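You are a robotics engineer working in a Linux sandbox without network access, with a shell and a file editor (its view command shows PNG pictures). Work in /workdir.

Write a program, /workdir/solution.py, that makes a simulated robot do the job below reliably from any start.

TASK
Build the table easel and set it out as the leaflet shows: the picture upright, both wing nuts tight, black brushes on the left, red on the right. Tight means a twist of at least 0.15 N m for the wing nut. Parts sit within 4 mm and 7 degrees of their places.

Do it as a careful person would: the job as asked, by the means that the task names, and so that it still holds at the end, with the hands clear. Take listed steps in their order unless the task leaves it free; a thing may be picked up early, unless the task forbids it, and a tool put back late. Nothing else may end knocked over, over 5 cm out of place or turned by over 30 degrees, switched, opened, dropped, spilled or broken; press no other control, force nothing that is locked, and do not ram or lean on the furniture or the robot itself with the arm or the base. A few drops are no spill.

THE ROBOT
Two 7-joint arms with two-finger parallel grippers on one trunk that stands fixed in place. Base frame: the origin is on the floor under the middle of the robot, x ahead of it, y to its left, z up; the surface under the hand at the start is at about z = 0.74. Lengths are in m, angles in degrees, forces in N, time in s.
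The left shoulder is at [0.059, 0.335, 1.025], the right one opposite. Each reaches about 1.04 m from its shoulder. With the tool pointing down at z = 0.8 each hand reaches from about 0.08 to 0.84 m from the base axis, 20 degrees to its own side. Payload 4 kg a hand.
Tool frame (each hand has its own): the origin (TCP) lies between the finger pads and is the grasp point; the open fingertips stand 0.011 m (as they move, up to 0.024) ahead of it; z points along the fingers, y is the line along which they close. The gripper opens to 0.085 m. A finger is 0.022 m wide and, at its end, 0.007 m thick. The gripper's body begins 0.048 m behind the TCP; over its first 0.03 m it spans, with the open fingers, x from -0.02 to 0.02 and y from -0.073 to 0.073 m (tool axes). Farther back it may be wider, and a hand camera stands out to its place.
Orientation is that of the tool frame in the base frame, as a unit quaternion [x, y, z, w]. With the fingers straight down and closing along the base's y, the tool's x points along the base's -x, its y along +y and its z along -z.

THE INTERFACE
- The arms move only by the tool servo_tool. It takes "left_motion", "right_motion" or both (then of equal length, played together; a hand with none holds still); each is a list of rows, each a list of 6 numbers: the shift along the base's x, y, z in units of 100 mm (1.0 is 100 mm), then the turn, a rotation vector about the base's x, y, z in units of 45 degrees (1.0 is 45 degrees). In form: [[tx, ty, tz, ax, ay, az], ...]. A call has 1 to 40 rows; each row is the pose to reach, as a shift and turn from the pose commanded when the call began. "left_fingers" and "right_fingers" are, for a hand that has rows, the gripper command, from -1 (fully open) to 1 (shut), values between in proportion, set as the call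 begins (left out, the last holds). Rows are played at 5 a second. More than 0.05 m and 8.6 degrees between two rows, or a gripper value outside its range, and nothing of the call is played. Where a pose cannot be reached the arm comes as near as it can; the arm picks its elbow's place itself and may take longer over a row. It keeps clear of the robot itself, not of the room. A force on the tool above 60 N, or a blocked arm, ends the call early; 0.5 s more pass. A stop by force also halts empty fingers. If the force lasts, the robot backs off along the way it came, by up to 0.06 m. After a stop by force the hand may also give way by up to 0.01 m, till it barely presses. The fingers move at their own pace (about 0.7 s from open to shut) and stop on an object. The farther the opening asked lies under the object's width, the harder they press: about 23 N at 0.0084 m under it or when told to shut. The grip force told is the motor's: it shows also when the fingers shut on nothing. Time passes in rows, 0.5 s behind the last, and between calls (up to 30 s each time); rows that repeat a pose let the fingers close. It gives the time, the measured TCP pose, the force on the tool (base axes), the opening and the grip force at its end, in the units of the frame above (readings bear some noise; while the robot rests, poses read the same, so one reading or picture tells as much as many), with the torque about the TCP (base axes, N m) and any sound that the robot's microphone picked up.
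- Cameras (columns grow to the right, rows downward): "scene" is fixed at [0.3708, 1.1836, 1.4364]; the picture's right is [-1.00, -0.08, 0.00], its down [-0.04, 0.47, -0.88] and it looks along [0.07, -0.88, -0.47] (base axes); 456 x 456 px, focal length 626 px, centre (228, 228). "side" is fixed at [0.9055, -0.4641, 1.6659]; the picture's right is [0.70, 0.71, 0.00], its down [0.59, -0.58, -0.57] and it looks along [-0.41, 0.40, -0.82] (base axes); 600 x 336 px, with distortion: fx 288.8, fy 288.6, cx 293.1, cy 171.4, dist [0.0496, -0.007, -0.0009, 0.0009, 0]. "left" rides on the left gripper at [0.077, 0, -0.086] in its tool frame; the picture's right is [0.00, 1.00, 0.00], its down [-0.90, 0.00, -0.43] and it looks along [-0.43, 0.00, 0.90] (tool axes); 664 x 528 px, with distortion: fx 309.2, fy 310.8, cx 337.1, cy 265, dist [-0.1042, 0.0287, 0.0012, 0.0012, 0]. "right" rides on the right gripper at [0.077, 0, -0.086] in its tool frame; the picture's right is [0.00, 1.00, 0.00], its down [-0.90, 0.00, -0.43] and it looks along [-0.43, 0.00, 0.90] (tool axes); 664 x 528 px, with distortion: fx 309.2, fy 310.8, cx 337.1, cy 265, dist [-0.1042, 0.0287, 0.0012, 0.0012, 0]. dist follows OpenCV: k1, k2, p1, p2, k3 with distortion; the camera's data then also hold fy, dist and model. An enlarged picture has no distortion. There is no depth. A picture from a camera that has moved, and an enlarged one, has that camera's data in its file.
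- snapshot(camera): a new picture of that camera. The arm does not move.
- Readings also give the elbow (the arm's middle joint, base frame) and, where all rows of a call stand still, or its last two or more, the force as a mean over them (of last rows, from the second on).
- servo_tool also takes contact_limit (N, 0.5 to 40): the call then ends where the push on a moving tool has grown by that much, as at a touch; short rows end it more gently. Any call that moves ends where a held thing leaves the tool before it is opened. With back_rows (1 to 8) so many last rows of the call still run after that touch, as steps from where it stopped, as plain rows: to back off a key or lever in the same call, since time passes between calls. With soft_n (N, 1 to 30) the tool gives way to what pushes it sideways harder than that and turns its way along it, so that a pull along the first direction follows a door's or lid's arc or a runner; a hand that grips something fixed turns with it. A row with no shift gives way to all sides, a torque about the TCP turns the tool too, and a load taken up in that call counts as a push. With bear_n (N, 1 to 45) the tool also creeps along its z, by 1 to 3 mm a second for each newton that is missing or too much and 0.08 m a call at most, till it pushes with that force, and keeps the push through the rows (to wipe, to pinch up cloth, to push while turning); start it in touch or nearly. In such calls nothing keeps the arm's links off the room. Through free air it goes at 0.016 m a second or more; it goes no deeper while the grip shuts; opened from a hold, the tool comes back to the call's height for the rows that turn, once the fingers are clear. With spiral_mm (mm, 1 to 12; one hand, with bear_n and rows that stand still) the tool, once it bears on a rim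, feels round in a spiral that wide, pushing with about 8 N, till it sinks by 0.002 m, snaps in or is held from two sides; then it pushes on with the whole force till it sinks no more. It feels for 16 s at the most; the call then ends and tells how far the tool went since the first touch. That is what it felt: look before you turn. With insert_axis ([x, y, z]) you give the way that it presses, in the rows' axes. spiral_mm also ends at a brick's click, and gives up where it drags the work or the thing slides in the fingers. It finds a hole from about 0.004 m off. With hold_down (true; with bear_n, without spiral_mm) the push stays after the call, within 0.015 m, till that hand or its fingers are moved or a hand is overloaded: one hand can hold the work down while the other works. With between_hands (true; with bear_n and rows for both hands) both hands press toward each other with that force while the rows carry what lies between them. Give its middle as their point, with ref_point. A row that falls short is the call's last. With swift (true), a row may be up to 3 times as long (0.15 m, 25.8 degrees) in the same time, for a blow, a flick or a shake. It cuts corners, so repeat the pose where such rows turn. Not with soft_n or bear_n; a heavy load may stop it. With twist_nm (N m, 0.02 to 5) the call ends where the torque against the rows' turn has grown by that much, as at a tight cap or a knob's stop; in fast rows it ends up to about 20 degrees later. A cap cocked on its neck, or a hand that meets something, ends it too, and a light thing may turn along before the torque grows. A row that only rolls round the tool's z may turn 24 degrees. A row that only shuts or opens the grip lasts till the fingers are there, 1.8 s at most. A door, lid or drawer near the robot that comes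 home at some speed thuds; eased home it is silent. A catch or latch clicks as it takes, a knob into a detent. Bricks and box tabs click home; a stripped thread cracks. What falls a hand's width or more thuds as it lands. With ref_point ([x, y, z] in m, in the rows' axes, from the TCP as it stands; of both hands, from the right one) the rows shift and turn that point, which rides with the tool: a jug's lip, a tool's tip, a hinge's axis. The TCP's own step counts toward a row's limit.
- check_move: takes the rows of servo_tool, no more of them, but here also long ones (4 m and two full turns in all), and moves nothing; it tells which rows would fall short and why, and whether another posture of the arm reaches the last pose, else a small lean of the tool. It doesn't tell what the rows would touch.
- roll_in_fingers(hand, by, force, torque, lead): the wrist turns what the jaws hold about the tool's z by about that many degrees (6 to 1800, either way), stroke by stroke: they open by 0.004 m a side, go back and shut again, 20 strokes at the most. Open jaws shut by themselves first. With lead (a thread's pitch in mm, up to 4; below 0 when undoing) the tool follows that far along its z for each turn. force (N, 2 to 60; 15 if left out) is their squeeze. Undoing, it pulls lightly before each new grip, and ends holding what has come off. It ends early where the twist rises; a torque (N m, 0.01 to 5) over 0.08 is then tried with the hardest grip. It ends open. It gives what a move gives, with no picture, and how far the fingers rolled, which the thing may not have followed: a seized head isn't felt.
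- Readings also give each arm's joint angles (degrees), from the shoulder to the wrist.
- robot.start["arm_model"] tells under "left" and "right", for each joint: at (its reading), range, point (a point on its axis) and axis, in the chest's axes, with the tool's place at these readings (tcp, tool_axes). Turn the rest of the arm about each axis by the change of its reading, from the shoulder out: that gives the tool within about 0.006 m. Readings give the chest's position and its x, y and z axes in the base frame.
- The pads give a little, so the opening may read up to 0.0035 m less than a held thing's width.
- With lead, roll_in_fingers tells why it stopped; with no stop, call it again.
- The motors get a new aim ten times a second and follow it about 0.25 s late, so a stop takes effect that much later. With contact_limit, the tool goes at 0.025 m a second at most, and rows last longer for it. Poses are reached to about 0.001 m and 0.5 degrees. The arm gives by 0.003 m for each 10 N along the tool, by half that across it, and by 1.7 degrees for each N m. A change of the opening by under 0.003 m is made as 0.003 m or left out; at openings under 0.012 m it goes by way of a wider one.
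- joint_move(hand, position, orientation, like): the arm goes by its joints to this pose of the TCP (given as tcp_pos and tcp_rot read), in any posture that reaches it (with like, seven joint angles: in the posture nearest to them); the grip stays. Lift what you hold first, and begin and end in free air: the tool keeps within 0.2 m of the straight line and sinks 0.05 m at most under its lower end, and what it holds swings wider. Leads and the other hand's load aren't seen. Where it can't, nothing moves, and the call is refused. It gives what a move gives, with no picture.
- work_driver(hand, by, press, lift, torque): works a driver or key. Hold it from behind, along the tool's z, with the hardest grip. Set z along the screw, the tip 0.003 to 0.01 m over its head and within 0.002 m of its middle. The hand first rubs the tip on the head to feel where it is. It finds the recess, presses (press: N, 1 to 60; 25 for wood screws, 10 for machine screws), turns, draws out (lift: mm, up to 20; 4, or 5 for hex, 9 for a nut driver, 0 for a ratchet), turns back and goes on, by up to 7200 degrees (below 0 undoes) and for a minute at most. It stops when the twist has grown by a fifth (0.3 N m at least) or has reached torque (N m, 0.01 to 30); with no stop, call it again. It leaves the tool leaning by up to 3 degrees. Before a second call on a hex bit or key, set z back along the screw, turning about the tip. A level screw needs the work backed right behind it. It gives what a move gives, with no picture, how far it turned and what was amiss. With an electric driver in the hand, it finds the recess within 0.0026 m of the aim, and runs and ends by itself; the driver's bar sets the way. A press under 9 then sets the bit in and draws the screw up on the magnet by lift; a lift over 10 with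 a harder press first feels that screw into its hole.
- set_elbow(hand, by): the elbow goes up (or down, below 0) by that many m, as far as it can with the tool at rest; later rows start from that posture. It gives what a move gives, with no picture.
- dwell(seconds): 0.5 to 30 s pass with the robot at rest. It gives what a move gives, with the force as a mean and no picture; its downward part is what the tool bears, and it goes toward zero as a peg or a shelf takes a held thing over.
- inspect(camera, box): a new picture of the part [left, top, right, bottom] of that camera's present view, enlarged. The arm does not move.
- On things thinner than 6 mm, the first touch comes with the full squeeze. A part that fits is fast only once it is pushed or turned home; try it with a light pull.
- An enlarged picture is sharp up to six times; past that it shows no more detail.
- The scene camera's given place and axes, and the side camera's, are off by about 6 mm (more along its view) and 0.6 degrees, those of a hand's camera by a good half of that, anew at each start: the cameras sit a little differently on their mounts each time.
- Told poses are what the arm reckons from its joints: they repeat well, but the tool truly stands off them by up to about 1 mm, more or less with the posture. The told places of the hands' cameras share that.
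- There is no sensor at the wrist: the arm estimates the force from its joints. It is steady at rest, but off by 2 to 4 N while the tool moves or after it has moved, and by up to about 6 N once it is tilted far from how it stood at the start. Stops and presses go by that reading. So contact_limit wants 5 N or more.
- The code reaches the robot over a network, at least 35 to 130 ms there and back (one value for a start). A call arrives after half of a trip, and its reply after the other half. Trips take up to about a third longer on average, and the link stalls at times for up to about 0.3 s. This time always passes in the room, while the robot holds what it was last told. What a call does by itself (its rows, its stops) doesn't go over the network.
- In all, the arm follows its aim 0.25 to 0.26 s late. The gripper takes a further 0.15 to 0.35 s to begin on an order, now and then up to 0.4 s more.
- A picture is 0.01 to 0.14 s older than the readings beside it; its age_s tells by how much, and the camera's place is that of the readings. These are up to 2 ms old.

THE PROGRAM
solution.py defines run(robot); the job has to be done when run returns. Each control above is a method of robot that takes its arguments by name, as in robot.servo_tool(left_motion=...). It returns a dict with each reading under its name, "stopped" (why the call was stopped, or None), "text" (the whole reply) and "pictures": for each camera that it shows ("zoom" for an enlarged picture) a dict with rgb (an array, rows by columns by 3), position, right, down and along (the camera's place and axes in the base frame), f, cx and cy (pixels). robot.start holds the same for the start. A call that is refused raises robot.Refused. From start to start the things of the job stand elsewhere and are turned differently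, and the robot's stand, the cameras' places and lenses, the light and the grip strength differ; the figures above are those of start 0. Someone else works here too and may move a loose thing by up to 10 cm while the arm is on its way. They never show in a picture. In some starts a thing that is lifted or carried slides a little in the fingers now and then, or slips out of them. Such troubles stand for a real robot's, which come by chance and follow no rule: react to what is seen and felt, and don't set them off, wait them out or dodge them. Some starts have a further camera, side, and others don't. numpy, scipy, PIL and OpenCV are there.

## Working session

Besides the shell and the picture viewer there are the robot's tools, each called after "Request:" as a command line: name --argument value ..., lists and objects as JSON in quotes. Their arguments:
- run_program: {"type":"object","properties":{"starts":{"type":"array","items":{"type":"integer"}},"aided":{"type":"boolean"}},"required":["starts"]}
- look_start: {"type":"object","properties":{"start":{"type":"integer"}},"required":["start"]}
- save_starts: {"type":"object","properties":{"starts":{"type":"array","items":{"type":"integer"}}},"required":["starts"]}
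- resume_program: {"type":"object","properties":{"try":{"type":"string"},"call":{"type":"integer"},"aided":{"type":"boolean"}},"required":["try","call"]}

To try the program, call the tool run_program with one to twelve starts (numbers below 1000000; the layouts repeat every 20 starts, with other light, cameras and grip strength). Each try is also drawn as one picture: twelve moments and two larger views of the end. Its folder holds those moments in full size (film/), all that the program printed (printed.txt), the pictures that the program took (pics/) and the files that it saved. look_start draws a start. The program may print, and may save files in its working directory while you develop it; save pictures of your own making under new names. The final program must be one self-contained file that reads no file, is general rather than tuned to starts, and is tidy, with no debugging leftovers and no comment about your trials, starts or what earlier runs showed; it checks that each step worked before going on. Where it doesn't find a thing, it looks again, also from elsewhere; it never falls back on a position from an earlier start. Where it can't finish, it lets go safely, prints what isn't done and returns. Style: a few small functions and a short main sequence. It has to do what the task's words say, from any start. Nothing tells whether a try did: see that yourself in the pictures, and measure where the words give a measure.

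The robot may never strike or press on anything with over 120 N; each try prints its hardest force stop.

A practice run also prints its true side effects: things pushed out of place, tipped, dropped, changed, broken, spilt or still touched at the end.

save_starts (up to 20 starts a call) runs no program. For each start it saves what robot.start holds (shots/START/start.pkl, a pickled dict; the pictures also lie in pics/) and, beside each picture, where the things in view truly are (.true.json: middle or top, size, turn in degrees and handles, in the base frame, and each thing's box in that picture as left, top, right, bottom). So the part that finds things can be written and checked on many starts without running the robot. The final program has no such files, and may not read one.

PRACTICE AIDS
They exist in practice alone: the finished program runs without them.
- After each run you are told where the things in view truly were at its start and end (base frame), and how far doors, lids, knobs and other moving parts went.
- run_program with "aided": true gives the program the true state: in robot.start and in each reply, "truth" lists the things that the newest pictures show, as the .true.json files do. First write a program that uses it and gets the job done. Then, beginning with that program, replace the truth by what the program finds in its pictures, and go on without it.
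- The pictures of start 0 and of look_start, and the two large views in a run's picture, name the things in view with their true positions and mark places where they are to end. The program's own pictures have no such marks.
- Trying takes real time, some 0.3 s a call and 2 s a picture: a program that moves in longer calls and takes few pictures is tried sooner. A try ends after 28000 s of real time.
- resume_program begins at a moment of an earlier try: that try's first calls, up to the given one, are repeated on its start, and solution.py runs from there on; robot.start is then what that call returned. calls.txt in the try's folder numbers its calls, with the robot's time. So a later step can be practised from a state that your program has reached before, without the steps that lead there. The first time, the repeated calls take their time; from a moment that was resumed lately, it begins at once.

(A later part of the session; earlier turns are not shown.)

```bash
cd /workdir; cat dev/e_hand.py
```

```text
# ----------------------------------------------------------------------------------------------
# The hands and what stands around them
# ----------------------------------------------------------------------------------------------
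ROOM = 0.018        # the least gap to things on a way through the air
SLIDE = 0.015       # and that much more under a load, which may slide in the fingers
LOOK_LEANS = (10, 25, -10, 40)      # how the wrist may lean toward the shoulder for a look, the best first


class Trouble(Exception):
    """A step did not work."""


class Lost(Trouble):
    """A part is not where it was thought to be."""

    def __init__(self, part):
        super().__init__(f'the {part.kind} is not where it was')
        self.part = part


class Missing(Trouble):
    """A part is not to be had."""


class Cramped(Trouble):
    """An arm finds no clear way."""


class Part:
    def __init__(self, kind, pose):
        self.kind, self.pose, self.shape = kind, pose, SHAPES[kind]
        self.seat = None        # once it is built in, its place in the base's frame
        self.fast = False       # whether it has been checked there
        self.lay = pose         # where it was last at rest
        self.colour = None
        self.failed = []        # grips that did not work on it

    @property
    def middle(self):
        corners = corners_of(self.shape.boxes)
        return carry(self.pose, (corners.min(axis=0) + corners.max(axis=0)) / 2)

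    @property
    def boxes(self):
        return self.pose @ self.shape.boxes


class Bench:
    """All that is known of the table."""

    def __init__(self, robot):
        self.parts, self.lost = [], []
        self.finds = []                     # the kinds and places of what searches have turned up
        self.strays = np.zeros((0, 6))      # points in the scans, with their colours, that no part accounts for
        self.gaps = np.zeros(0)             # how near to each of them a part has been
        self.clutter = NO_BOXES
        self.table = Shape().solid((0, -1000, 640), (1300, 1000, 740)).boxes
        self.hands = {side: Hand(robot, side, self) for side in SIDES}

    def add(self, part):
        self.parts.append(part)
        self.note(self.strays, self.gaps)

    def all(self, kind):
        return [part for part in self.parts if part.kind == kind]

    @property
    def base(self):
        return self.all('base')[0]

    def seated(self, seat):
        return next((part for part in self.parts if np.array_equal(part.seat, seat)), None)

    @property
    def built(self):
        """The base, the uprights on it, and then the other parts that are in their seats."""
        seated = [part for part in self.parts if part.seat is not None]
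        return [self.base] + sorted(seated, key=lambda part: part.kind != 'upright')

    def screens(self, *but):
        """The boxes of the parts that are at rest, which may hide things from a camera."""
        but += tuple(hand.load for hand in self.hands.values())
        return np.concatenate([NO_BOXES] + [part.boxes for part in self.parts if part not in but])

    def things(self, *but):
        return np.concatenate([self.screens(*but), self.table, self.clutter])

    def obstacles(self, hand):
        return np.concatenate([self.things(), hand.other.boxes()])

    def floor(self, points, *but):
        """The height of whatever would bear a thing laid down at each of the points."""
        heights = np.full(len(points), TABLE)
        for box in self.screens(*but):
            top = box[2, 3] + np.abs(box[2, :3]).max()
            if top < TABLE + 0.065:
                heights[(distance_to([box], np.c_[points[:, :2], np.full(len(points), box[2, 3])]) < MM) & (heights < top)] = top
        return heights

    def distances(self, points):
        """How far each point lies from the nearest part, the trays' bare floors aside."""
        return distance_to([box for part in self.parts for box in part.boxes[part.kind in PACKED:]], points[:, :3])

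    def note(self, points, gaps=np.inf):
        """Keeps the points that no part accounts for, and makes columns to keep clear of where they crowd."""
        gaps = np.minimum(gaps, self.distances(points))
        self.strays, self.gaps, points = points[gaps > 0.005], gaps[gaps > 0.005], points[gaps > 0.025]
        if self.parts:
            points = points[distance_to([self.base.boxes[0] @ np.diag([1, 1, 30, 1])], points[:, :3]) > 0.01]
        voxels, counts = np.unique(np.floor((points[:, :3] - TABLE * Z) / 0.015), axis=0, return_counts=True)
        heights = {(x, y): z for x, y, z in voxels[counts > 30] if z > 0}
        self.clutter = np.array([at(15 * x + 7.5, 15 * y + 7.5, TABLE / MM) @ np.diag([0.0075, 0.0075, 0.015 * (z + 1), 1])
                                 for (x, y), z in heights.items()]).reshape(-1, 4, 4)

    def tops(self, *but):
        """Points on the things that are tall enough to be in a forearm's way."""
        corners = corners_of(self.things(*but))
        return np.unique(np.round(corners[corners[:, 2] > TABLE + 0.15] / 0.03), axis=0) * 0.03


class Hand:
    """One arm with its gripper and camera. pose is where the tool is meant to be, felt where it reads."""

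    def __init__(self, robot, side, bench):
        self.robot, self.side, self.bench = robot, side, bench
        self.chain = Chain(robot.start, side)
        self.mount, self.bias = np.zeros(6), np.eye(4)
        self.lens = View(robot.start['pictures'][side], self.mount)
        self.load = None                        # the part in the fingers
        self.hold = self.taken = None           # its pose in the tool's frame: now, and as it was taken
        self.width = 0.0                        # the opening as it was taken
        self.blind = False                      # whether it has turned in the fingers, so that its pose is unknown
        self.misses = 0                         # how often the hand has failed to put it in; on the way, a quarter each
        self.bearable = BEARABLE
        self.read(robot.start)
        self.pose = self.felt

    @property
    def other(self):
        return self.bench.hands['left' if self.side == 'right' else 'right']

    @property
    def felt(self):
        return self.told @ self.bias

    def boxes(self):
        """The gripper in the base frame."""
        return self.felt @ gripper_boxes(round(self.opening, 3))

    def read(self, reply):
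        self.told = shift(*reply[self.side + '_tcp_pos'])
        self.told[:3, :3] = Rotation.from_quat(reply[self.side + '_tcp_rot']).as_matrix()
        self.joints = np.array(reply[self.side + '_joint angles'], float)
        self.force = np.array(reply[self.side + '_ft_force'], float)
        self.torque = np.array(reply[self.side + '_ft_torque'], float)
        self.opening = reply[self.side + '_opening']
        if self.load:
            self.load.pose = self.felt @ self.hold
            if self.opening < self.width - 3.5 * MM or 'left the tool' in (reply['stopped'] or ''):
                self.feel_for_load()

    def feel_for_load(self):
        """Finds out whether the load has slipped out of the fingers or has only turned in them."""
        part, self.load = self.load, None
        self.read(self.robot.dwell(seconds=1.5))
        self.pose = self.felt
        if self.opening < 1.2 * MM:
            raise Lost(part)
        self.catch(part, self.hold, self.width * (not self.blind))

    def has_rolled(self, part, width):
        """Tells whether the part is a nut that has rolled from between its wing tips onto its barrel."""
        return part.kind == 'nut' and width > 30 * MM and abs(self.opening - 13.7 * MM) < MM

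    def catch(self, part, hold, width):
        """Keeps a part that was pinched at that width and has turned in the fingers, and calls for a new plan."""
        if self.has_rolled(part, width):
            self.pick_up(part, hold @ rz(np.degrees(np.arctan2(hold[1, 1], hold[1, 0]))), blind=False)
        else:
            self.pick_up(part, hold, blind=True)
        raise Trouble(f'the {part.kind} has turned in the fingers')

    def pick_up(self, part, hold, blind):
        self.load, self.hold, self.taken, self.width, self.blind, self.misses = part, hold, hold, self.opening, blind, 0

    @property
    def grip(self):
        """The grip that the hand has on its load."""
        return types.SimpleNamespace(pose=inv(self.hold), width=self.width, open=self.width + 9 * MM, blind=self.blind)

    def let_go(self):
        self.load = None
        self.fingers(self.width + 9 * MM)

    def back_off(self, distance):
        """Draws the fingers back along themselves."""
        start = self.felt if apart(self.pose, self.felt)[0] > 3 * MM else self.pose
        clear = start @ shift(z=-0.015)
        self.follow(line(start, clear, 0.005) + line(clear, start @ shift(z=-distance), 0.015))
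        self.pose = self.felt

    def follow(self, poses, **options):
        """Plays one row for each pose. Gives the reason if it was stopped."""
        for first in range(0, len(poses), 40):
            some = poses[first:first + 40]
            rows = [[*(place_of(pose) - place_of(self.pose)) * 10, *turn_of(pose @ inv(self.pose)) / 45] for pose in some]
            try:
                reply = self.robot.servo_tool(**{self.side + '_motion': np.round(rows, 6).tolist()}, **options)
            except self.robot.Refused as refusal:
                raise Trouble(str(refusal)) from refusal
            self.read(reply)
            astray = reply['stopped'] or 'bear_n' in options or 'soft_n' in options
            self.pose = self.felt if astray else some[-1]
            if reply['stopped']:
                return reply['stopped']
        return None

    def go(self, *poses, step=0.025, **options):
        return self.follow(path_through([self.pose, *poses], step)[1:] + [poses[-1]], **options)

    def aim(self, pose):
        """Goes to a pose nearby, and then makes up for what the arm is off by."""
        for _ in range(3):
            self.go(pose, step=0.004)
            if apart(self.felt, pose)[0] < 0.6 * MM:
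                break
            self.settle()

    def creep(self, pose, way, step, limit):
        """Goes along the way to the pose, unless it is held up twice on end by limit N. Gives the way that is left."""
        left, stalls = (place_of(pose) - place_of(self.felt)) @ way, 0
        for _ in range(12):
            stop = self.go(moved(pose, -max(left - 1.5 * MM, 0) * way), pose, step=step, contact_limit=limit)
            before, left = left, (place_of(pose) - place_of(self.felt)) @ way
            stalls = stalls + 1 if left > before - 1.2 * MM else 0
            trace('  creep', left * 1000, stop and 'stop', self.force)
            if not stop or left < 1.2 * MM or stalls > 1:
                break
        return left

    def fingers(self, opening):
        command = float(np.clip(1 - 2 * opening / FULL_OPENING, -1, 1))
        self.follow([self.pose], **{self.side + '_fingers': command})

    def look(self, points=None):
        """A new picture from this hand's camera, enlarged about the points if they fill little of it."""
        box = None
        if points is not None:
            self.lens.told = self.felt @ CAMERA
            pixels = self.lens.project(points)
            middle, half = (pixels.max(axis=0) + pixels.min(axis=0)) / 2, np.ptp(pixels, axis=0) / 2 + 12
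            half = np.array(self.lens.size) / 2 * max(0.2, *(2 * half / self.lens.size))
            if half[0] < 0.4 * self.lens.size[0]:
                middle = np.clip(middle, half, self.lens.size - half)
                box = [int(value) for value in (*middle - half, *middle + half)]
        if box:
            picture = self.robot.inspect(camera=self.side, box=box)['pictures']['zoom']
        else:
            picture = self.robot.snapshot(camera=self.side)['pictures'][self.side]
        view = View(picture, self.mount)
        self.bias = inv(self.told) @ view.told @ inv(CAMERA)
        self.settle()
        view.screens = np.concatenate([self.boxes()[:11], self.other.boxes()])
        if self.load:
            self.load.pose = self.felt @ self.hold
        return view

    def look_past_load(self, points=None):
        """Like look, for fitting other things than the load."""
        view = self.look(points)
        if self.load:
            view.screens = np.concatenate([view.screens, self.load.boxes])
        return view

    def settle(self):
        """With the tool in free air, brings the pose that it is meant to have nearer to the one that it has."""
        distance, angle = apart(self.pose, self.felt)
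        self.pose = self.felt if distance > 2 * MM or angle > 0.8 else line(self.pose, self.felt, distance / 3.5 + 1e-9)[0]

    def travel(self, goal, then=(), short=False):
        """Takes the tool to the goal by a clear way, in a posture that lets it go on through the poses in then.

        With short it stays in free air, before the last straight piece."""
        for ahead in (None, 0.42, 0.55):
            if ahead:
                self.rise_to(ahead, 0.25 * SIDES[self.side], 1.12)
            route = self.best_route(goal, then)
            if route:
                return self.drive(*route[:2], route[2][:1] if short else route[2])
        raise Cramped('there is no clear way for the arm')

    def drive(self, leave, posture, arrive):
        """Servoes through some poses, swings to the posture if there is one, and servoes through the others."""
        if posture is None:
            stop = self.follow(leave + arrive + arrive[-1:])
        else:
            stop = self.follow(leave) or self.swing(posture) or self.go(arrive[0]) or self.follow(arrive[1:] + arrive[-1:])
        if stop or apart(self.felt, arrive[-1])[0] > max(6 * MM, self.gap_finder()(self.felt) * 2):
            self.pose = self.felt
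            trace('short', arrive[-1], self.felt, self.joints, posture)
            raise Trouble(stop or 'the arm fell short')
        self.settle()

    def best_route(self, goal, then=()):
        """The first route that is about as good as can be, else the best of them, else None."""
        self.mind_surroundings()
        wanted = self.chain.postures_for([goal, *then], self.joints)
        if not wanted:
            raise Trouble('the arm cannot reach there')
        best = np.inf, None
        for cost, route in itertools.islice(self.routes(goal, then, wanted), 60):
            best = min(best, (cost, route), key=lambda option: option[0])
            if best[0] < wanted[0][0] + 0.6:
                break
        return best[1]

    def routes(self, goal, then, wanted):
        """Clear routes to the goal with their costs, the shortest first."""
        chain, gap = self.chain, self.gap_finder(SLIDE)
        limit = max(self.bearable, chain.strain(self.joints[None])[0] + 1)
        onward = path_through([goal, *then], 0.1, 20)
        outs = [(out, *chain.track(self.joints, line(self.pose, out, 0.03), limit)) for out in self.ways_out(self.pose)]
        pairs = itertools.product([out[:2] for out in outs if np.isfinite(out[2][0])], self.ways_out(goal))
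        for (out, start), back in sorted(pairs, key=lambda pair: length_of([self.pose, pair[0][0], pair[1], goal])):
            leave = [] if out is self.pose else line(self.pose, out, 0.02) + [out]
            arrive = [back] if back is goal else [back] + line(back, goal, 0.02)
            if all(gap(pose) > ROOM for pose in line(out, back, 0.015, 4)):
                end, strain = chain.track(start, line(out, back, 0.04) + arrive, limit)
                cost = 0.02 * strain[0] + chain.track(end, onward)[1][0]
                yield cost, (leave + line(out, back, 0.04), None, arrive)
            for cost, posture in wanted:
                end, strain = chain.track(posture, line(goal, back, 0.03))
                postures = np.linspace(start[0], end[0], int(np.abs(end - start).max() / 2) + 2)
                worst = max(strain[0], *chain.strain(postures))
                if worst < limit and all(gap(pose) > ROOM for pose in chain.forward(postures)[0]):
                    yield cost + 0.02 * strain[0] + 0.3, (leave, end[0], arrive)

    def mind_surroundings(self):
        self.chain.avoid = np.concatenate([self.other.chain.column, self.other.chain.limbs(self.other.joints)[0]])
        self.chain.tops = self.bench.tops()

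    def gap_finder(self, slid=0.0):
        """A function that tells how near to things the gripper and its load, if it slid down, come with the tool at a pose."""
        gripper, obstacles = gripper_boxes(round(self.opening, 3)), self.bench.obstacles(self)
        load = self.hold @ self.load.shape.boxes if self.load else NO_BOXES
        return lambda pose: clearance(np.concatenate([pose @ gripper, pose @ load, moved(pose, -slid * Z) @ load]),
                                      obstacles, ROOM + MM)

    def ways_out(self, pose):
        """Poses in free air that the tool gets to in a straight line without coming nearer to anything."""
        gap, air = self.gap_finder(), self.gap_finder(SLIDE)
        least, found = min(gap(pose) - 1.5 * MM, 0.011), [pose] * bool(air(pose) > ROOM)
        for way in unit([Z, Z - X, Z - 0.2 * X, Z - pose[:3, 2], -pose[:3, 2], Z + 0.3 * Y, Z - 0.3 * Y]):
            for step in range(1, 27):
                out = moved(pose, 0.01 * step * way)
                if gap(out) < least:
                    break
                if step in (4, 8, 15, 26) and air(out) > ROOM and all(apart(out, other)[0] > 0.035 for other in found):
                    found.append(out)
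        return found

    def swing(self, posture):
        """Moves the joints straight to the posture, a piece at a time. Of a piece that is refused, it servoes half."""
        for step in np.linspace(self.joints, posture, int(np.abs(posture - self.joints).max() / 50) + 2)[1:]:
            poses = self.chain.forward(np.linspace(self.joints, step, 7))[0]
            try:
                reply = self.robot.joint_move(hand=self.side, position=place_of(poses[-1]).tolist(), like=step.tolist(),
                                              orientation=Rotation.from_matrix(poses[-1][:3, :3]).as_quat().tolist())
            except self.robot.Refused as refusal:
                trace('refused', refusal, self.joints, step)
                return self.go(*poses[1:4]) or str(refusal)
            self.read(reply)
            self.pose = self.felt
            if reply['stopped']:
                return reply['stopped']
        return None

    def travel_to_easiest(self, goals, flaw=lambda goal: 0):
        """Goes to one of the goals; the earlier ones in the list are the better."""
        self.mind_surroundings()
        gap = self.gap_finder(SLIDE)
        goals = [goal for goal in goals if gap(goal) > ROOM]
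        costs = [self.chain.effort([goal], self.joints) + 0.03 * rank + 3 * flaw(goal) for rank, goal in enumerate(goals)]
        for rank in np.argsort(costs)[:min(5, np.isfinite(costs).sum())]:
            route = self.best_route(goals[rank])
            if route:
                return self.drive(*route)
        raise Cramped('there is no room for the hand')

    @property
    def yaw(self):
        return yaw_of(self.pose @ ry(180))

    def lookouts(self, target, distance, yaws, leans, bearings):
        """Poses that look at the target from that distance. The wrist leans toward the shoulder, or at a bearing to it."""
        axis = unit(np.cross(Z, self.chain.points[1] - target))
        eye = place_of(CAMERA) + distance * unit((-0.26, 0, 0.97))
        return [shift(*target) @ turn(carry(rz(bearing), axis) * lean) @ pointing(yaw, 0) @ shift(*-eye)
                for bearing in bearings for lean in leans for yaw in yaws]

    def go_and_look(self, target, distance, yaws=None, leans=LOOK_LEANS, points=None, unlike=None):
        """A view of the target from about that distance, unlike another view; if need be from aside or from farther off."""
        yaws = self.yaw + np.array([0, 35, -35, 80, -80, 180]) if yaws is None else yaws
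        things, spot = self.bench.screens(), around(shift(*target + 0.015 * Z), 0.012)

        def covered(goal):
            return hidden(place_of(goal @ CAMERA), spot, things).mean()

        low = target[2] < TABLE + 0.028
        for farther, bearings, most in ((0, [0], 0.5 if low else 1), (0.04, [0, 45, -45, 85, -85], 0.5), (0.11, [0, 60, -60], 0.5),
                                        (0, [0], 1), (0.11, [0], 1)):
            goals = [goal for goal in self.lookouts(target, distance + farther, yaws, leans, bearings) if covered(goal) <= most
                     and not (unlike and apart(goal @ CAMERA, unlike.pose)[0] < 0.35 * distance)]
            with contextlib.suppress(Cramped):
                self.travel_to_easiest(goals, covered)
                return self.look_past_load(points)
        raise Cramped('there is no room for a look')

    def scan(self):
        """Three views, each a small step from the first."""
        camera, views = self.pose @ CAMERA, [self.look()]
        for step in (shift(x=0.04), shift(y=0.04)):
            self.travel(camera @ step @ inv(CAMERA))
            views.append(self.look())
        return views

    def rise_to(self, x, y, z):
        """Goes to that place, pointing down."""
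        self.travel_to_easiest([shift(x, y, z) @ pointing(self.yaw + more, 0) for more in (0, 25, -25, 60, -60)])

    def park(self):
        """Takes the hand out of the other's way."""
        place = np.array([0.38, 0.45 * SIDES[self.side], 1.1])
        if np.linalg.norm(place_of(self.pose) - place) > 0.03:
            self.rise_to(*place)
```

```bash
cd /workdir; cat dev/b_view.py; cat dev/tools.py | head -70; cat dev/offstate.py dev/pics.py
```

```text
# ----------------------------------------------------------------------------------------------
# Pictures, and fitting shapes to the edges in them
# ----------------------------------------------------------------------------------------------
BAND = 190          # how many rows of two pictures are matched at a time


class View:
    """A picture with its lens. mount holds the correction of its camera's told pose."""

    def __init__(self, picture, mount, screens=NO_BOXES):
        self.rgb = np.asarray(picture['rgb'])
        self.size = self.rgb.shape[1::-1]
        self.focal = np.array([picture['f'], picture.get('fy', picture['f'])])
        self.centre = np.array([picture['cx'], picture['cy']]) - 0.5
        self.dist = np.array(picture.get('dist', np.zeros(5)), float)
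        self.told = shift(*picture['position'])
        axes = np.array([picture[key] for key in ('right', 'down', 'along')], float).T
        self.told[:3, :3] = Rotation.from_matrix(axes).as_matrix()
        self.mount = mount
        self.screens = screens
        self.tone = cv2.GaussianBlur(np.log(self.rgb.astype(np.float32) + 25), (0, 0), 0.8)

    @property
    def pose(self):
        return self.told @ nudge(self.mount)

    def grey(self):
        """The colour that most of the picture's plain, light surfaces have."""
        colours = self.rgb[::4, ::4].reshape(-1, 3) + 4.0
        plain = (colours.max(axis=1) < 1.3 * colours.min(axis=1)) & (colours.min(axis=1) > 60)
        return np.median(colours[plain] if plain.any() else colours, axis=0)

    def project(self, points):
        """Pixels of points of the base frame; far outside the picture for those behind the camera."""
        local = carry(inv(self.pose), points)
        depth = np.maximum(local[..., 2], 1e-3)
        x, y = np.clip(local[..., 0] / depth, -2, 2), np.clip(local[..., 1] / depth, -2, 2)
        k1, k2, p1, p2, k3 = self.dist
        r2 = x * x + y * y
        gain = 1 + r2 * (k1 + r2 * (k2 + r2 * k3))
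        bent = (x * gain + 2 * p1 * x * y + p2 * (r2 + 2 * x * x), y * gain + p1 * (r2 + 2 * y * y) + 2 * p2 * x * y)
        return np.stack(bent, -1) * self.focal + self.centre

    def inside(self, pixels, border=3):
        return np.all((pixels >= border) & (pixels < np.array(self.size) - 1 - border), axis=-1)

    def sample(self, image, pixels):
        """The image's values at an array of pixels of two or three dimensions."""
        grid = np.asarray(pixels, np.float32)
        grid = grid[None] if grid.ndim == 2 else grid
        values = cv2.remap(image, grid[..., 0], grid[..., 1], cv2.INTER_LINEAR, borderMode=cv2.BORDER_REPLICATE)
        return values[0] if np.ndim(pixels) == 2 else values

    def contour(self, shape, pose, screens=NO_BOXES):
        """The shape's edge points that this view shows: points and tangents in the shape's frame."""
        eye = place_of(self.pose)
        points, tangents, facing = shape.contour(carry(inv(pose), eye))
        world = carry(pose, points)
        index = np.flatnonzero(facing & self.inside(self.project(world)))
        index = index[~hidden(eye, world[index], np.concatenate([pose @ shape.boxes, self.screens, screens]))]
        return points[index], tangents[index]

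    def edge_pixels(self, pose, points, tangents):
        """Pixels of edge points, the edges' normals in the picture, and the pixels that a mm makes there."""
        pixels = self.project(carry(pose, points))
        along = unit(self.project(carry(pose, points + 0.2 * MM * tangents)) - pixels)
        scale = self.focal[0] * MM / np.linalg.norm(carry(pose, points) - place_of(self.pose), axis=-1)
        return pixels, along[..., ::-1] * (1, -1), scale

    def find_edges(self, pixels, normals, reach):
        """Looks along each normal for the edge that is strongest and near: its offset in pixels and its strength."""
        span = int(np.ceil(np.max(reach, initial=2))) + 2
        steps = np.arange(-span, span + 0.1, 0.5)
        line = pixels[:, None] + steps[None, :, None] * normals[:, None]
        along = (normals[:, ::-1] * (1, -1))[:, None]
        profile = sum(self.sample(self.tone, line + k * along) for k in (-1.5, 0, 1.5)) / 3
        slope = np.linalg.norm(profile[:, 4:] - profile[:, :-4], axis=2)
        steps = steps[3:-3]
        left, middle, right = slope[:, :-2], slope[:, 1:-1], slope[:, 2:]
        peak = (middle >= left) & (middle > right) & (np.abs(steps) <= reach[:, None])
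        merit = peak * np.minimum(middle, 0.35) * np.exp(-0.5 * (steps / (0.7 * reach[:, None])) ** 2)
        best = np.arange(len(pixels)), merit.argmax(axis=1)
        bend = np.minimum(left[best] - 2 * middle[best] + right[best], -1e-6)
        offset = steps[best[1]] + np.clip(0.25 * (left[best] - right[best]) / bend, -0.5, 0.5)
        return offset, middle[best] * peak[best]

    def contrast(self, shape, pose, changes, blur, screens=NO_BOXES):
        """How well the picture's edges, give or take blur mm, suit the shape at each pose @ change."""
        points, tangents = self.contour(shape, pose, screens)
        if len(points) < 8:
            return np.zeros(len(changes))
        pick = np.unique(np.linspace(0, len(points) - 1, 160).astype(int))
        ends = np.stack([points[pick], points[pick] + MM * tangents[pick]])
        gap = max(1.0, blur * np.median(self.edge_pixels(pose, points, tangents)[2]))
        scores = []
        for some in np.array_split(pose @ changes, len(changes) // 2000 + 1):
            pixels, ahead = self.project(np.einsum('mij,enj->emni', some[:, :3, :3], ends) + some[:, None, :3, 3])
            across = unit(ahead - pixels)[..., ::-1] * (gap, -gap)
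            step = np.linalg.norm(self.sample(self.tone, pixels + across) - self.sample(self.tone, pixels - across), axis=2)
            scores.append((np.minimum(step, 0.45) * self.inside(pixels)).mean(axis=1))
        return np.concatenate(scores) / 0.45


def grid(*ranges):
    """Small poses: every mix of the six ranges (half width, step), as for nudge; None leaves one out."""
    axes = [np.arange(-r[0], r[0] + 1e-6, r[1]) if r else [0.0] for r in ranges + (None,) * (6 - len(ranges))]
    mixes = np.stack(np.meshgrid(*axes), -1).reshape(-1, 6)
    poses = np.tile(np.eye(4), (len(mixes), 1, 1))
    poses[:, :3, :3] = Rotation.from_rotvec(mixes[:, 3:], degrees=True).as_matrix()
    poses[:, :3, 3] = mixes[:, :3] * MM
    return poses


def candidates(views, shape, pose, changes, blur, screens=NO_BOXES, count=3):
    """The few distinct poses among pose @ changes that suit the views best, each with a score from 0 to 1."""
    scores = np.mean([view.contrast(shape, pose, changes, blur, screens) for view in views], axis=0)
    corners = np.einsum('mij,nj->mni', changes[:, :3], np.c_[corners_of(shape.boxes[:2]), np.ones(8 * len(shape.boxes[:2]))])
    found = []
    while len(found) < count and scores.max() >= 0:
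        best = scores.argmax()
        found.append((pose @ changes[best], scores[best]))
        scores[np.linalg.norm(corners - corners[best], axis=2).max(axis=1) < 2.5 * blur * MM] = -1
    return found


def search(views, shape, pose, changes, blur, screens=NO_BOXES):
    return candidates(views, shape, pose, changes, blur, screens, 1)[0]


def edge_errors(view, shape, pose, reach, screens):
    """How far the picture's edges lie off the shape's, in mm, and how that changes with its pose, the camera's and its size."""
    points, tangents = view.contour(shape, pose, screens)
    if len(points) < 2:
        return np.zeros(0), np.zeros((0, 13)), np.zeros(0), np.zeros(0, bool)
    pixels, normals, scale = view.edge_pixels(pose, points, tangents)
    offset, strength = view.find_edges(pixels, normals, np.maximum(reach * scale, 2))
    steps = [nudge(step) for step in 0.01 * np.eye(6)]
    poses = [pose @ step for step in steps] + [view.pose @ inv(step) @ inv(view.pose) @ pose for step in steps]
    middle, growth = points.mean(axis=0), 1 + 0.01 * MM / np.linalg.norm(points.std(axis=0))
    poses.append(pose @ shift(*middle) @ np.diag([growth, growth, growth, 1]) @ shift(*-middle))
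    slopes = np.stack([((view.project(carry(other, points)) - pixels) * normals).sum(axis=1) for other in poses], 1)
    return offset / scale, 100 * slopes / scale[:, None], np.hypot(0.12, 0.3 / scale), strength > 0.05


def refine(views, shape, pose, spread, reaches=(3, 2, 1, 0.7), screens=NO_BOXES, fingers=None):
    """Fits the pose to the views' edges; spread is how far off it may be, in mm and degrees, as for nudge.

    Given the shape of the fingers in the views, it fits the mount that they share too. Gives the pose and
    the share of the shape's edges that the views bear out."""
    spread = np.maximum(np.r_[spread, np.repeat((3, 0.5), 3) * bool(fingers), 0.2], 1e-3)
    total, support = np.zeros(13), 0.0
    for reach in reaches:
        found = [edge_errors(view, shape, pose @ nudge(total[:6]), reach, screens) for view in views]
        for view in views if fingers else ():
            found.append(edge_errors(view, fingers, view.told @ inv(CAMERA), reach, NO_BOXES))
            found[-1][1][:, [0, 1, 2, 3, 4, 5, 12]] = 0
        errors, slopes, noise, seen = map(np.concatenate, zip(*found))
        if len(errors) < 6:
            return pose, 0.0
        trust = seen / noise ** 2 * min(1, (60 if fingers else 12) * len(views) / len(errors))
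        step = np.zeros(13)
        for width in [0.7] * 3 + [0.3] * 5:
            weights = trust / (1 + ((errors - slopes @ step) / np.maximum(width * reach, 1.5 * noise)) ** 2) ** 2
            step = np.linalg.solve(slopes.T @ (slopes * weights[:, None]) + np.diag(spread ** -2),
                                   slopes.T @ (weights * errors) - total / spread ** 2)
        total[:12] += step[:12]
        if fingers:
            views[0].mount += step[6:12]
        support = np.mean(seen & (np.abs(errors - slopes @ step) < 0.25 + 1.5 * noise))
    return pose @ nudge(total[:6]), support


def backing(views, shape, pose, rival, screens):
    """The share of the shape's edges that the views bear out, among those that a rival pose would have elsewhere."""
    errors, slopes, noise, seen = map(np.concatenate, zip(*[edge_errors(view, shape, pose, 0.7, screens) for view in views]))
    change = inv(pose) @ rival
    telling = np.abs(slopes[:, :6] @ np.r_[place_of(change) / MM, turn_of(change)]) > 1
    return (seen & (np.abs(errors) < 0.25 + 1.5 * noise))[telling].sum() / max(telling.sum(), 10)


def relocate(views, shape, pose, spread, changes, screens=NO_BOXES):
    """Like refine, but it also tries whether the shape has made one of the changes."""
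    best, support = refine(views, shape, pose, spread, screens=screens)
    for guess, _ in candidates(views, shape, pose, changes, 1.2, screens) if support < 0.97 else ():
        other, better = refine(views, shape, guess, spread, (2, 1, 0.7), screens)
        if better > support and backing(views, shape, other, best, screens) > backing(views, shape, best, other, screens) + 0.25:
            best, support = other, better
    return best, support


def stereo(top, first, second, third):
    """The points that two views from a small step apart show sharply and that a third bears out, in a band from top down.

    Gives rows of place, and colour over the table's grey."""
    way = carry(inv(first.pose), place_of(second.pose))
    down = unit(np.cross(Z, way))
    pixels = np.stack(np.meshgrid(np.arange(-380, 380), np.arange(top - 24, top + BAND + 24), [300]), -1)[:, :, 0]
    rays = pixels / 300 @ np.array([unit(way), down, np.cross(unit(way), down)]) @ first.pose[:3, :3].T
    spots = [view.project(place_of(view.pose) + rays) for view in (first, second)]
    tones = [view.sample(view.tone, spot) for view, spot in zip((first, second), spots)]
    matcher = cv2.StereoSGBM_create(0, 80, 5, 600, 2400, 1, 31, 15, 80, 1, cv2.STEREO_SGBM_MODE_HH)
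    shifts = matcher.compute(*[np.clip((tone - 3.2) * 104, 0, 255).astype(np.uint8) for tone in tones]) / 16
    points = place_of(first.pose) + rays * 300 * np.linalg.norm(way) / np.maximum(shifts, 1)[..., None]
    grain, misfit = (cv2.blur(np.abs(tones[0] - other).max(axis=2), (5, 5))
                     for other in (np.roll(tones[0], 2, axis=1), third.sample(third.tone, third.project(points))))
    sure = (shifts > 8) & (cv2.morphologyEx(shifts, cv2.MORPH_GRADIENT, np.ones((5, 5))) < 1.2) & first.inside(spots[0], 6)
    sure &= (grain > 0.06) & (misfit < 0.7 * grain + 0.02) & (pixels[..., 1] >= top) & (pixels[..., 1] < top + BAND)
    if not sure.any():
        return np.zeros((0, 6))
    points, colours = points[sure], (first.sample(first.rgb, spots[0])[sure] + 4.0) / first.grey
    return np.c_[points, colours][second.inside(second.project(points), 6) & (distance_to(first.screens, points) > 0.04)]
import sys, pickle, glob, os
for f in sorted(glob.glob('/workdir/dev/[a-z]_*.py')):
    exec(compile(open(f).read(),f,'exec'))
exec(open('/workdir/dev/devtail.py').read())
np.set_printoptions(precision=2, suppress=True, linewidth=200)
def draw(view, items, k=1, img=None):
    im = cv2.resize(np.ascontiguousarray(view.rgb[:,:,::-1]),None,fx=k,fy=k,interpolation=cv2.INTER_CUBIC) if img is None else img
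    for shape,pose in items:
        P,T=view.contour(shape,pose)
        for u,v in view.project(carry(pose,P)):
            cv2.circle(im,(int(round(((u+.5)*k-.5)*16)),int(round(((v+.5)*k-.5)*16))),16,(255,0,255),-1,cv2.LINE_AA,4)
    return im
def sheet(ims, cols, w=None, out='/tmp/a.png'):
    if w: ims=[cv2.resize(i,(w,int(i.shape[0]*w/i.shape[1])),interpolation=cv2.INTER_AREA) for i in ims]
    w=max(i.shape[1] for i in ims); h=max(i.shape[0] for i in ims); rows=(len(ims)+cols-1)//cols
    M=np.zeros((rows*h,cols*w,3),np.uint8)
    for i,im in enumerate(ims): M[(i//cols)*h:(i//cols)*h+im.shape[0],(i%cols)*w:(i%cols)*w+im.shape[1]]=im
    cv2.imwrite(out,M)
def ortho(view, frame, xr, yr, res):
    xs=np.arange(xr[1],xr[0],-res); ys=np.arange(yr[1],yr[0],-res)
    G=np.stack(np.meshgrid(xs,ys,indexing='ij'),-1); G=np.concatenate([G,np.zeros_like(G[...,:1])],-1)*MM
    im=np.ascontiguousarray(view.sample(view.rgb,view.project(carry(frame,G)))[:,:,::-1])
    for x in np.arange(np.ceil(xr[0]/20)*20,xr[1],20):
        r=min(im.shape[0]-1,int((xr[1]-x)/res)); im[r,::4]=(255,255,0); cv2.putText(im,f'{x:.0f}',(0,r),0,.35,(255,0,0))
    for y in np.arange(np.ceil(yr[0]/20)*20,yr[1],20):
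        c=min(im.shape[1]-1,int((yr[1]-y)/res)); im[::4,c]=(255,255,0); cv2.putText(im,f'{y:.0f}',(c,10),0,.35,(255,0,0))
    return im
def fit_dims(views, build, par, free, mounts=(), reaches=(5,4,3,2,1.5,1,1,.7,.7), per_view=0.0, quiet=False):
    """build(par)->[(shape,pose)]; free names; mounts: arrays adjusted in place; per_view: sigma mm of own camera offsets"""
    par=dict(par); base=[v.mount for v in views]; own=np.zeros((len(views),6))
    m0=[m.copy() for m in mounts]
    def setx(x):
        p=dict(par); p.update(zip(free,x[:len(free)])); k=len(free)
        for m in mounts: m[:]=x[k:k+6]; k+=6
        for i,v in enumerate(views): v.mount=base[i]+(x[k+6*i:k+6*i+6] if per_view else 0)
        return p
    x=np.r_[[par[k] for k in free],*mounts,own.ravel() if per_view else []]
    w0=np.r_[[1/20]*len(free),*[[1/4]*3+[1/.5]*3]*len(mounts),([1/per_view]*3+[1/(per_view*.15)]*3)*len(views) if per_view else []]
    x0=x.copy()
    for reach in reaches:
        items=build(setx(x)); M=[]
        for vi,v in enumerate(views):
            for ii,(s,T) in enumerate(items):
                P,D=v.contour(s,T,np.concatenate([NO_BOXES]+[T2@s2.boxes for jj,(s2,T2) in enumerate(items) if jj!=ii])); A=s.contour(carry(inv(T),place_of(v.pose)))[0]; idx=np.array([np.abs(A-p_).sum(1).argmin() for p_ in P],int)
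                if len(P)==0: continue
                px,n,sc=v.edge_pixels(T,P,D); off,st=v.find_edges(px,n,np.maximum(reach*sc,2))
                ok=st>0.05
                M.append((vi,ii,idx[ok],(px+n*off[:,None])[ok],n[ok],sc[ok]))
        def res(x,items=None,only=None,r0=None):
            p=setx(x); items=items or build(p); out=[]
            for j,(vi,ii,idx,q,n,sc) in enumerate(M):
                if only is not None and vi!=only: out.append(r0[j]); continue
                s,T=items[ii]; v=views[vi]
                P=s.contour(carry(inv(T),place_of(v.pose)))[0][idx]
                out.append(((v.project(carry(T,P))-q)*n).sum(1)/sc)
            return out
        R0=res(x); r=np.concatenate(R0); nf=len(free); nm=nf+6*len(mounts)
        J=np.stack([(np.concatenate(res(x+1e-3*np.eye(len(x))[k],None if k<nf else items,(k-nm)//6 if k>=nm else None,R0))-r)/1e-3 for k in range(len(x))],1)
        d=np.zeros(len(x))
        for it in range(12):
            e=r+J@d; c=max(reach*(0.6 if it<4 else .25),.2); w=1/(1+(e/c)**2)**2/0.3**2
            d=np.linalg.solve(J.T@(J*w[:,None])+np.diag(w0**2),-J.T@(w*r)-w0**2*(x-x0))
        x=x+d
    p=setx(x); e=r+J@d
    if not quiet:
        print('n',len(e),'inl',np.mean(abs(e)<.3).round(2),'med',np.median(abs(e)).round(3)); print({k:round(float(p[k]),2) for k in free}); print(*mounts)
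    fit_dims.own=x[nm:].reshape(-1,6)
    for i,v in enumerate(views): v.mount=base[i]
    return p
def tool_of(rd,s):
# helper: offline continuation from a saved state
import sys; ARG=sys.argv[1:]; sys.argv=['x','lib']+[a for a in ARG if a=='-v']
exec(open('/workdir/dev/offsim.py').read())
_push=push
def push(b,p): OUT.append('PUSH'); return _push(b,p)
def from_state(run,k):
    global R
    D=load_run(run); R=Fake(int(run.split('start')[1])%20); b=Bench(R); st=dict(D['states'][k]); st['hands']={}; restore(b,st); b.parts+=b.lost; b.lost=[]
    for h in b.hands.values(): h.park()
    return b
def attempt(b,k,patience=10):
    global OUT,PATIENCE
    OUT=[]; LOG.clear(); t=time.time(); PATIENCE=patience
    try: do_step(b,*STEPS[k]); res='ok'
    except Trouble as e: res='FAIL '+str(e)
    print(res,'cpu %.0f'%(time.time()-t),' '.join(OUT),[str(l[2])[:30] for l in LOG if l[0]=='TROUBLE'][:2],flush=True)
# pics.py run cols width first last step : plain pictures of a run by index in time order
import sys,glob,cv2,numpy as np
fs=sorted(glob.glob('/workdir/runs/%s/pics/*.png'%sys.argv[1]),key=lambda f:int(f.split('/')[-1].split('_')[0]))
cols,w=int(sys.argv[2]),int(sys.argv[3]); num=lambda f:int(f.split('/')[-1].split('_')[0])
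fs=[f for f in fs if int(sys.argv[4])<=num(f)<=int(sys.argv[5])][::int(sys.argv[6])]
h=w*528//664; M=np.zeros((h*((len(fs)+cols-1)//cols),w*cols,3),np.uint8)
for i,f in enumerate(fs):
    im=cv2.resize(cv2.imread(f),(w,h),interpolation=cv2.INTER_AREA); cv2.putText(im,f.split('/')[-1][:-4],(2,13),0,.45,(0,255,255)); M[i//cols*h:i//cols*h+h,i%cols*w:i%cols*w+w]=im
cv2.imwrite('/tmp/a.png',M); print(len(fs))
```

```bash
cd /workdir; ls runs/046_start157 | head; ls runs/046_start157/pics | wc -l; wc -l runs/046_start157/calls.txt; ls runs/046_start157/pics | sed -n '1,12p'; cat runs/046_start157/printed.txt
```

```text
calls.txt
film
film.png
pics
printed.txt
solution.py
1866
3702 runs/046_start157/calls.txt
000_left.json
000_left.png
000_right.json
000_right.png
000_scene.json
000_scene.png
000_side.json
000_side.png
007_right.json
007_right.png
009_right.json
009_right.png
Stopped: the brush is not where it was. Not done: brush, brush, brush, brush
```

```bash
cd /workdir; sed -n 70,107p dev/tools.py; cat dev/sub.py; ls runs/046_start157/pics/*_right.png | awk -F/ '{print $4}' | sort -n | awk 'NR%12==0' | tr '\n' ' '; cat dev/offsim.py
```

```text
def tool_of(rd,s):
    T=shift(*rd[s+'_tcp_pos']); T[:3,:3]=Rotation.from_quat(rd[s+'_tcp_rot']).as_matrix(); return T
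import json
CAMT=shift(.077,0,-.086)@turn([-19.93,-19.93,88.4])
def from_run(run,n,mount):
    j=json.load(open(f'/workdir/runs/{run}/pics/{n}.json')); j['rgb']=cv2.imread(f'/workdir/runs/{run}/pics/{n}.png')[:,:,::-1]
    return View(j,mount)
def hit(v,px,frame):
    o=carry(inv(frame),place_of(v.pose)); d=v.rays(px)@frame[:3,:3]
    return (o+d*(-o[2]/d[:,2:]))*1000

def draw_boxes(view,boxes,im,k=1,col=(0,255,0)):
    C=corners_of(boxes).reshape(-1,8,3)
    for c in C:
        for a in range(8):
            for b in (1,2,4):
                if a&b: continue
                P=np.linspace(c[a],c[a|b],8)
                if carry(inv(view.pose),P)[:,2].min()<0.01: continue
                cv2.polylines(im,[((view.project(P)+.5)*k).astype(np.int32)],False,col,1,cv2.LINE_AA)
    return im
import types
def load_run(run):
    d=(glob.glob(f'/workdir/runs/{run}') or sorted(glob.glob(f'/workdir/runs/{run}*')))[0]; D=pickle.load(open(d+'/dev.pkl','rb')); D['dir']=d
    return D
def bench_at(D,st):
    b=Bench(types.SimpleNamespace(start=D['start'])); restore(b,st)
    for s,h in b.hands.items():
        h.opening=st['hands'][s]['opening']; h.joints=st['hands'][s]['joints']; h.told=h.pose@inv(h.bias)
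    return b
def view_at(D,n,mount=None):
    l=[l for l in D['looks'] if l['n']==n][0]
    f=sorted(glob.glob(D['dir']+'/pics/*.png'),key=lambda f:int(f.split('/')[-1].split('_')[0]))[-len(D['looks']):][[l['n'] for l in D['looks']].index(n)]; j=json.load(open(f[:-3]+'json')); j['rgb']=cv2.imread(f)[:,:,::-1]
    v=View(j,l['state']['hands'][l['side']]['mount'] if mount is None else mount,l['screens']); v.side=l['side']; v.n=n; v.state=l['state']
    return v
def views_of(D):
    st=D['states'][max(D['states'])] if D['states'] else D['looks'][-1]['state']
    return [view_at(D,l['n'],st['hands'][l['side']]['mount']) for l in D['looks']]
def sub(f,a,b,c=1):
    f='/workdir/dev/'+f; s=open(f).read(); assert a in s,(f,a); open(f,'w').write(s.replace(a,b) if c==0 else s.replace(a,b,c))
def between(f,a,b,new):
    f='/workdir/dev/'+f; s=open(f).read(); i=s.index(a); j=s.index(b,i) if b else len(s); open(f,'w').write(s[:i]+new+s[j:])
112_right.png 769_right.png 1373_right.png 1561_right.png 1713_right.png 1900_right.png 2025_right.png # offline kinematic run of the whole job: offsim.py [-v] n..
import sys; A=sys.argv[1:]; __name__='x'
exec(open('/workdir/dev/plantest.py').read()); exec(open('/workdir/dev/fake.py').read())
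SEED=int(os.environ.get('SEED',0)); NUTS=pickle.load(open('/workdir/dev/nuts.pkl','rb')) if os.path.exists('/workdir/dev/nuts.pkl') else {}
Hand.look=_look; checkpoint=lambda *a:0; LOG=[]
def trace(*a):
    LOG.append(a)
    if '-v' in A and a[0] in ('plan','TROUBLE','hold','short','stroke'): print('  ',*map(fmt,a))
refine=lambda views,shape,pose,*a,**k:(pose,1.0); relocate=refine
see_stud=lambda *a:0; see_nut=lambda *a:90
_press=press_peg_home
def press_peg_home(*a):
    OUT.append('hold %s%.1f'%[l for l in LOG if l[0]=='hold'][-1][1:3]+'%+.0f'%([l for l in LOG if l[0]=='hold'][-1][3]*100))
    try: _press(*a)
    except Lost: pass
def tighten(fork): OUT.append('fork %s%.0f'%(fork.hand.side[0],np.linalg.norm(fork.lean))); return True
PLACES={0:[(.405,-.238),(.487,-.478)],1:[(.32,-.215),(.37,-.42)],2:[(.475,-.347),(.415,-.545)],5:[(.33,-.275),(.275,-.213)],6:[(.44,-.497),(.32,-.397)],12:[(.455,-.64),(.24,-.372)],16:[(.2,-.263),(.205,-.367)],17:[(.455,-.21),(.435,-.453)]}
View.__init__.__defaults__; _take=take
def take(hand,part,grip,then):
    _f=hand.fingers
    def f(o):
        if o==0: R.width[hand.side]=grip.width
        _f(o)
    hand.fingers=f
    try: _take(hand,part,grip,then)
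    finally: del hand.fingers
    OUT.append('%s %s%.1f'%(part.kind[:3],hand.side[0],[l for l in LOG if l[0]=='plan' and len(l)>5 and l[5] is grip.pose][-1][2]))
_drive=Hand.drive
def drive(self,*a):
    gap=self.gap_finder(); g=[]; R.watch=lambda s,T:g.append(gap(T)); _drive(self,*a); R.watch=None
    if min(g)<0.002: OUT.append('[gap %.0f]'%(min(g)*1000))
Hand.drive=drive
def world(n):
    b=make(n); T=truth(n); bar=T['easel clamp bar'][0]; rng=np.random.default_rng(n+SEED)
    if n in (1,5,6,17): b.all('clamp bar')[0].pose=shift(*bar[:2],.74+.005*(n==6))@rz(bar[3])@RESTS['clamp bar'][0]
    for p,c in zip(b.all('brush'),('black','red','black','red')): p.colour=c
    t=b.all('small tray')[0].pose
    def lie(xy):
        for k in range(200):
            q=np.array([*xy,0])+rng.normal(0,.0002*k,3)*(1,1,0); P=shift(q[0],q[1],b.floor(q[None])[0])@rz(rng.uniform(0,360))@RESTS['nut'][rng.integers(1,4)]
            if clearance(moved(P,.003*Z)@SHAPES['nut'].boxes,b.screens())>.001: return P
    for P in NUTS.get(n,{}).get('nuts') or [lie(xy) for xy in PLACES.get(n,[carry(t,(-.12,.04,0))[:2],carry(t,(-.06,-.17,0))[:2]])]: b.parts.append(Part('nut',P))
    return b.parts,NUTS.get(n,{}).get('clutter',NO_BOXES)
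if 'lib' not in A:
  for n in [int(a) for a in A if a[0]!='-']:
    R=Fake(n); b=Bench(R); b.parts,b.clutter=world(n); OUT=[]; t=time.time()
    for h in b.hands.values(): h.park()
    x0=place_of(b.base.pose); R.width={s:.042 for s in SIDES if 0}; _g=grasp
    def grasp(hand,part,grip,then):
        _f=hand.fingers
        def f(o):
            if o==0: R.width[hand.side]=grip.width
            _f(o)
        hand.fingers=f
        try: _g(hand,part,grip,then)
        finally: del hand.fingers
    bring_within_reach(b); grasp=_g; OUT.append('pull %s'%np.round((place_of(b.base.pose)-x0)[:2]*1000))
    for kind,colour,seat in STEPS:
        k=len(LOG); skip=any(a[1:] in ('nuts','pegs') for a in A) and '-'+kind+'s' not in A
        try: ok=not skip and not do_step(b,kind,colour,seat)
        except Trouble as e: ok=False
        OUT+=['T:'+str(l[2])[:30] for l in LOG[k:] if l[0]=='TROUBLE'][:2]
        if not ok:
            OUT+=[kind+' FAIL']*(not skip); p=[p for p in b.all(kind) if p.seat is None and p.colour==colour][0]; p.pose=seat_of(b,seat); p.seat=seat; p.fast=True
            for h in b.hands.values(): h.load=None
    print(n,'cpu %.0f sim %.0f swing %.0f calls %d'%(time.time()-t,R.t,R.swing,R.n),' '.join(OUT),flush=True)
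```

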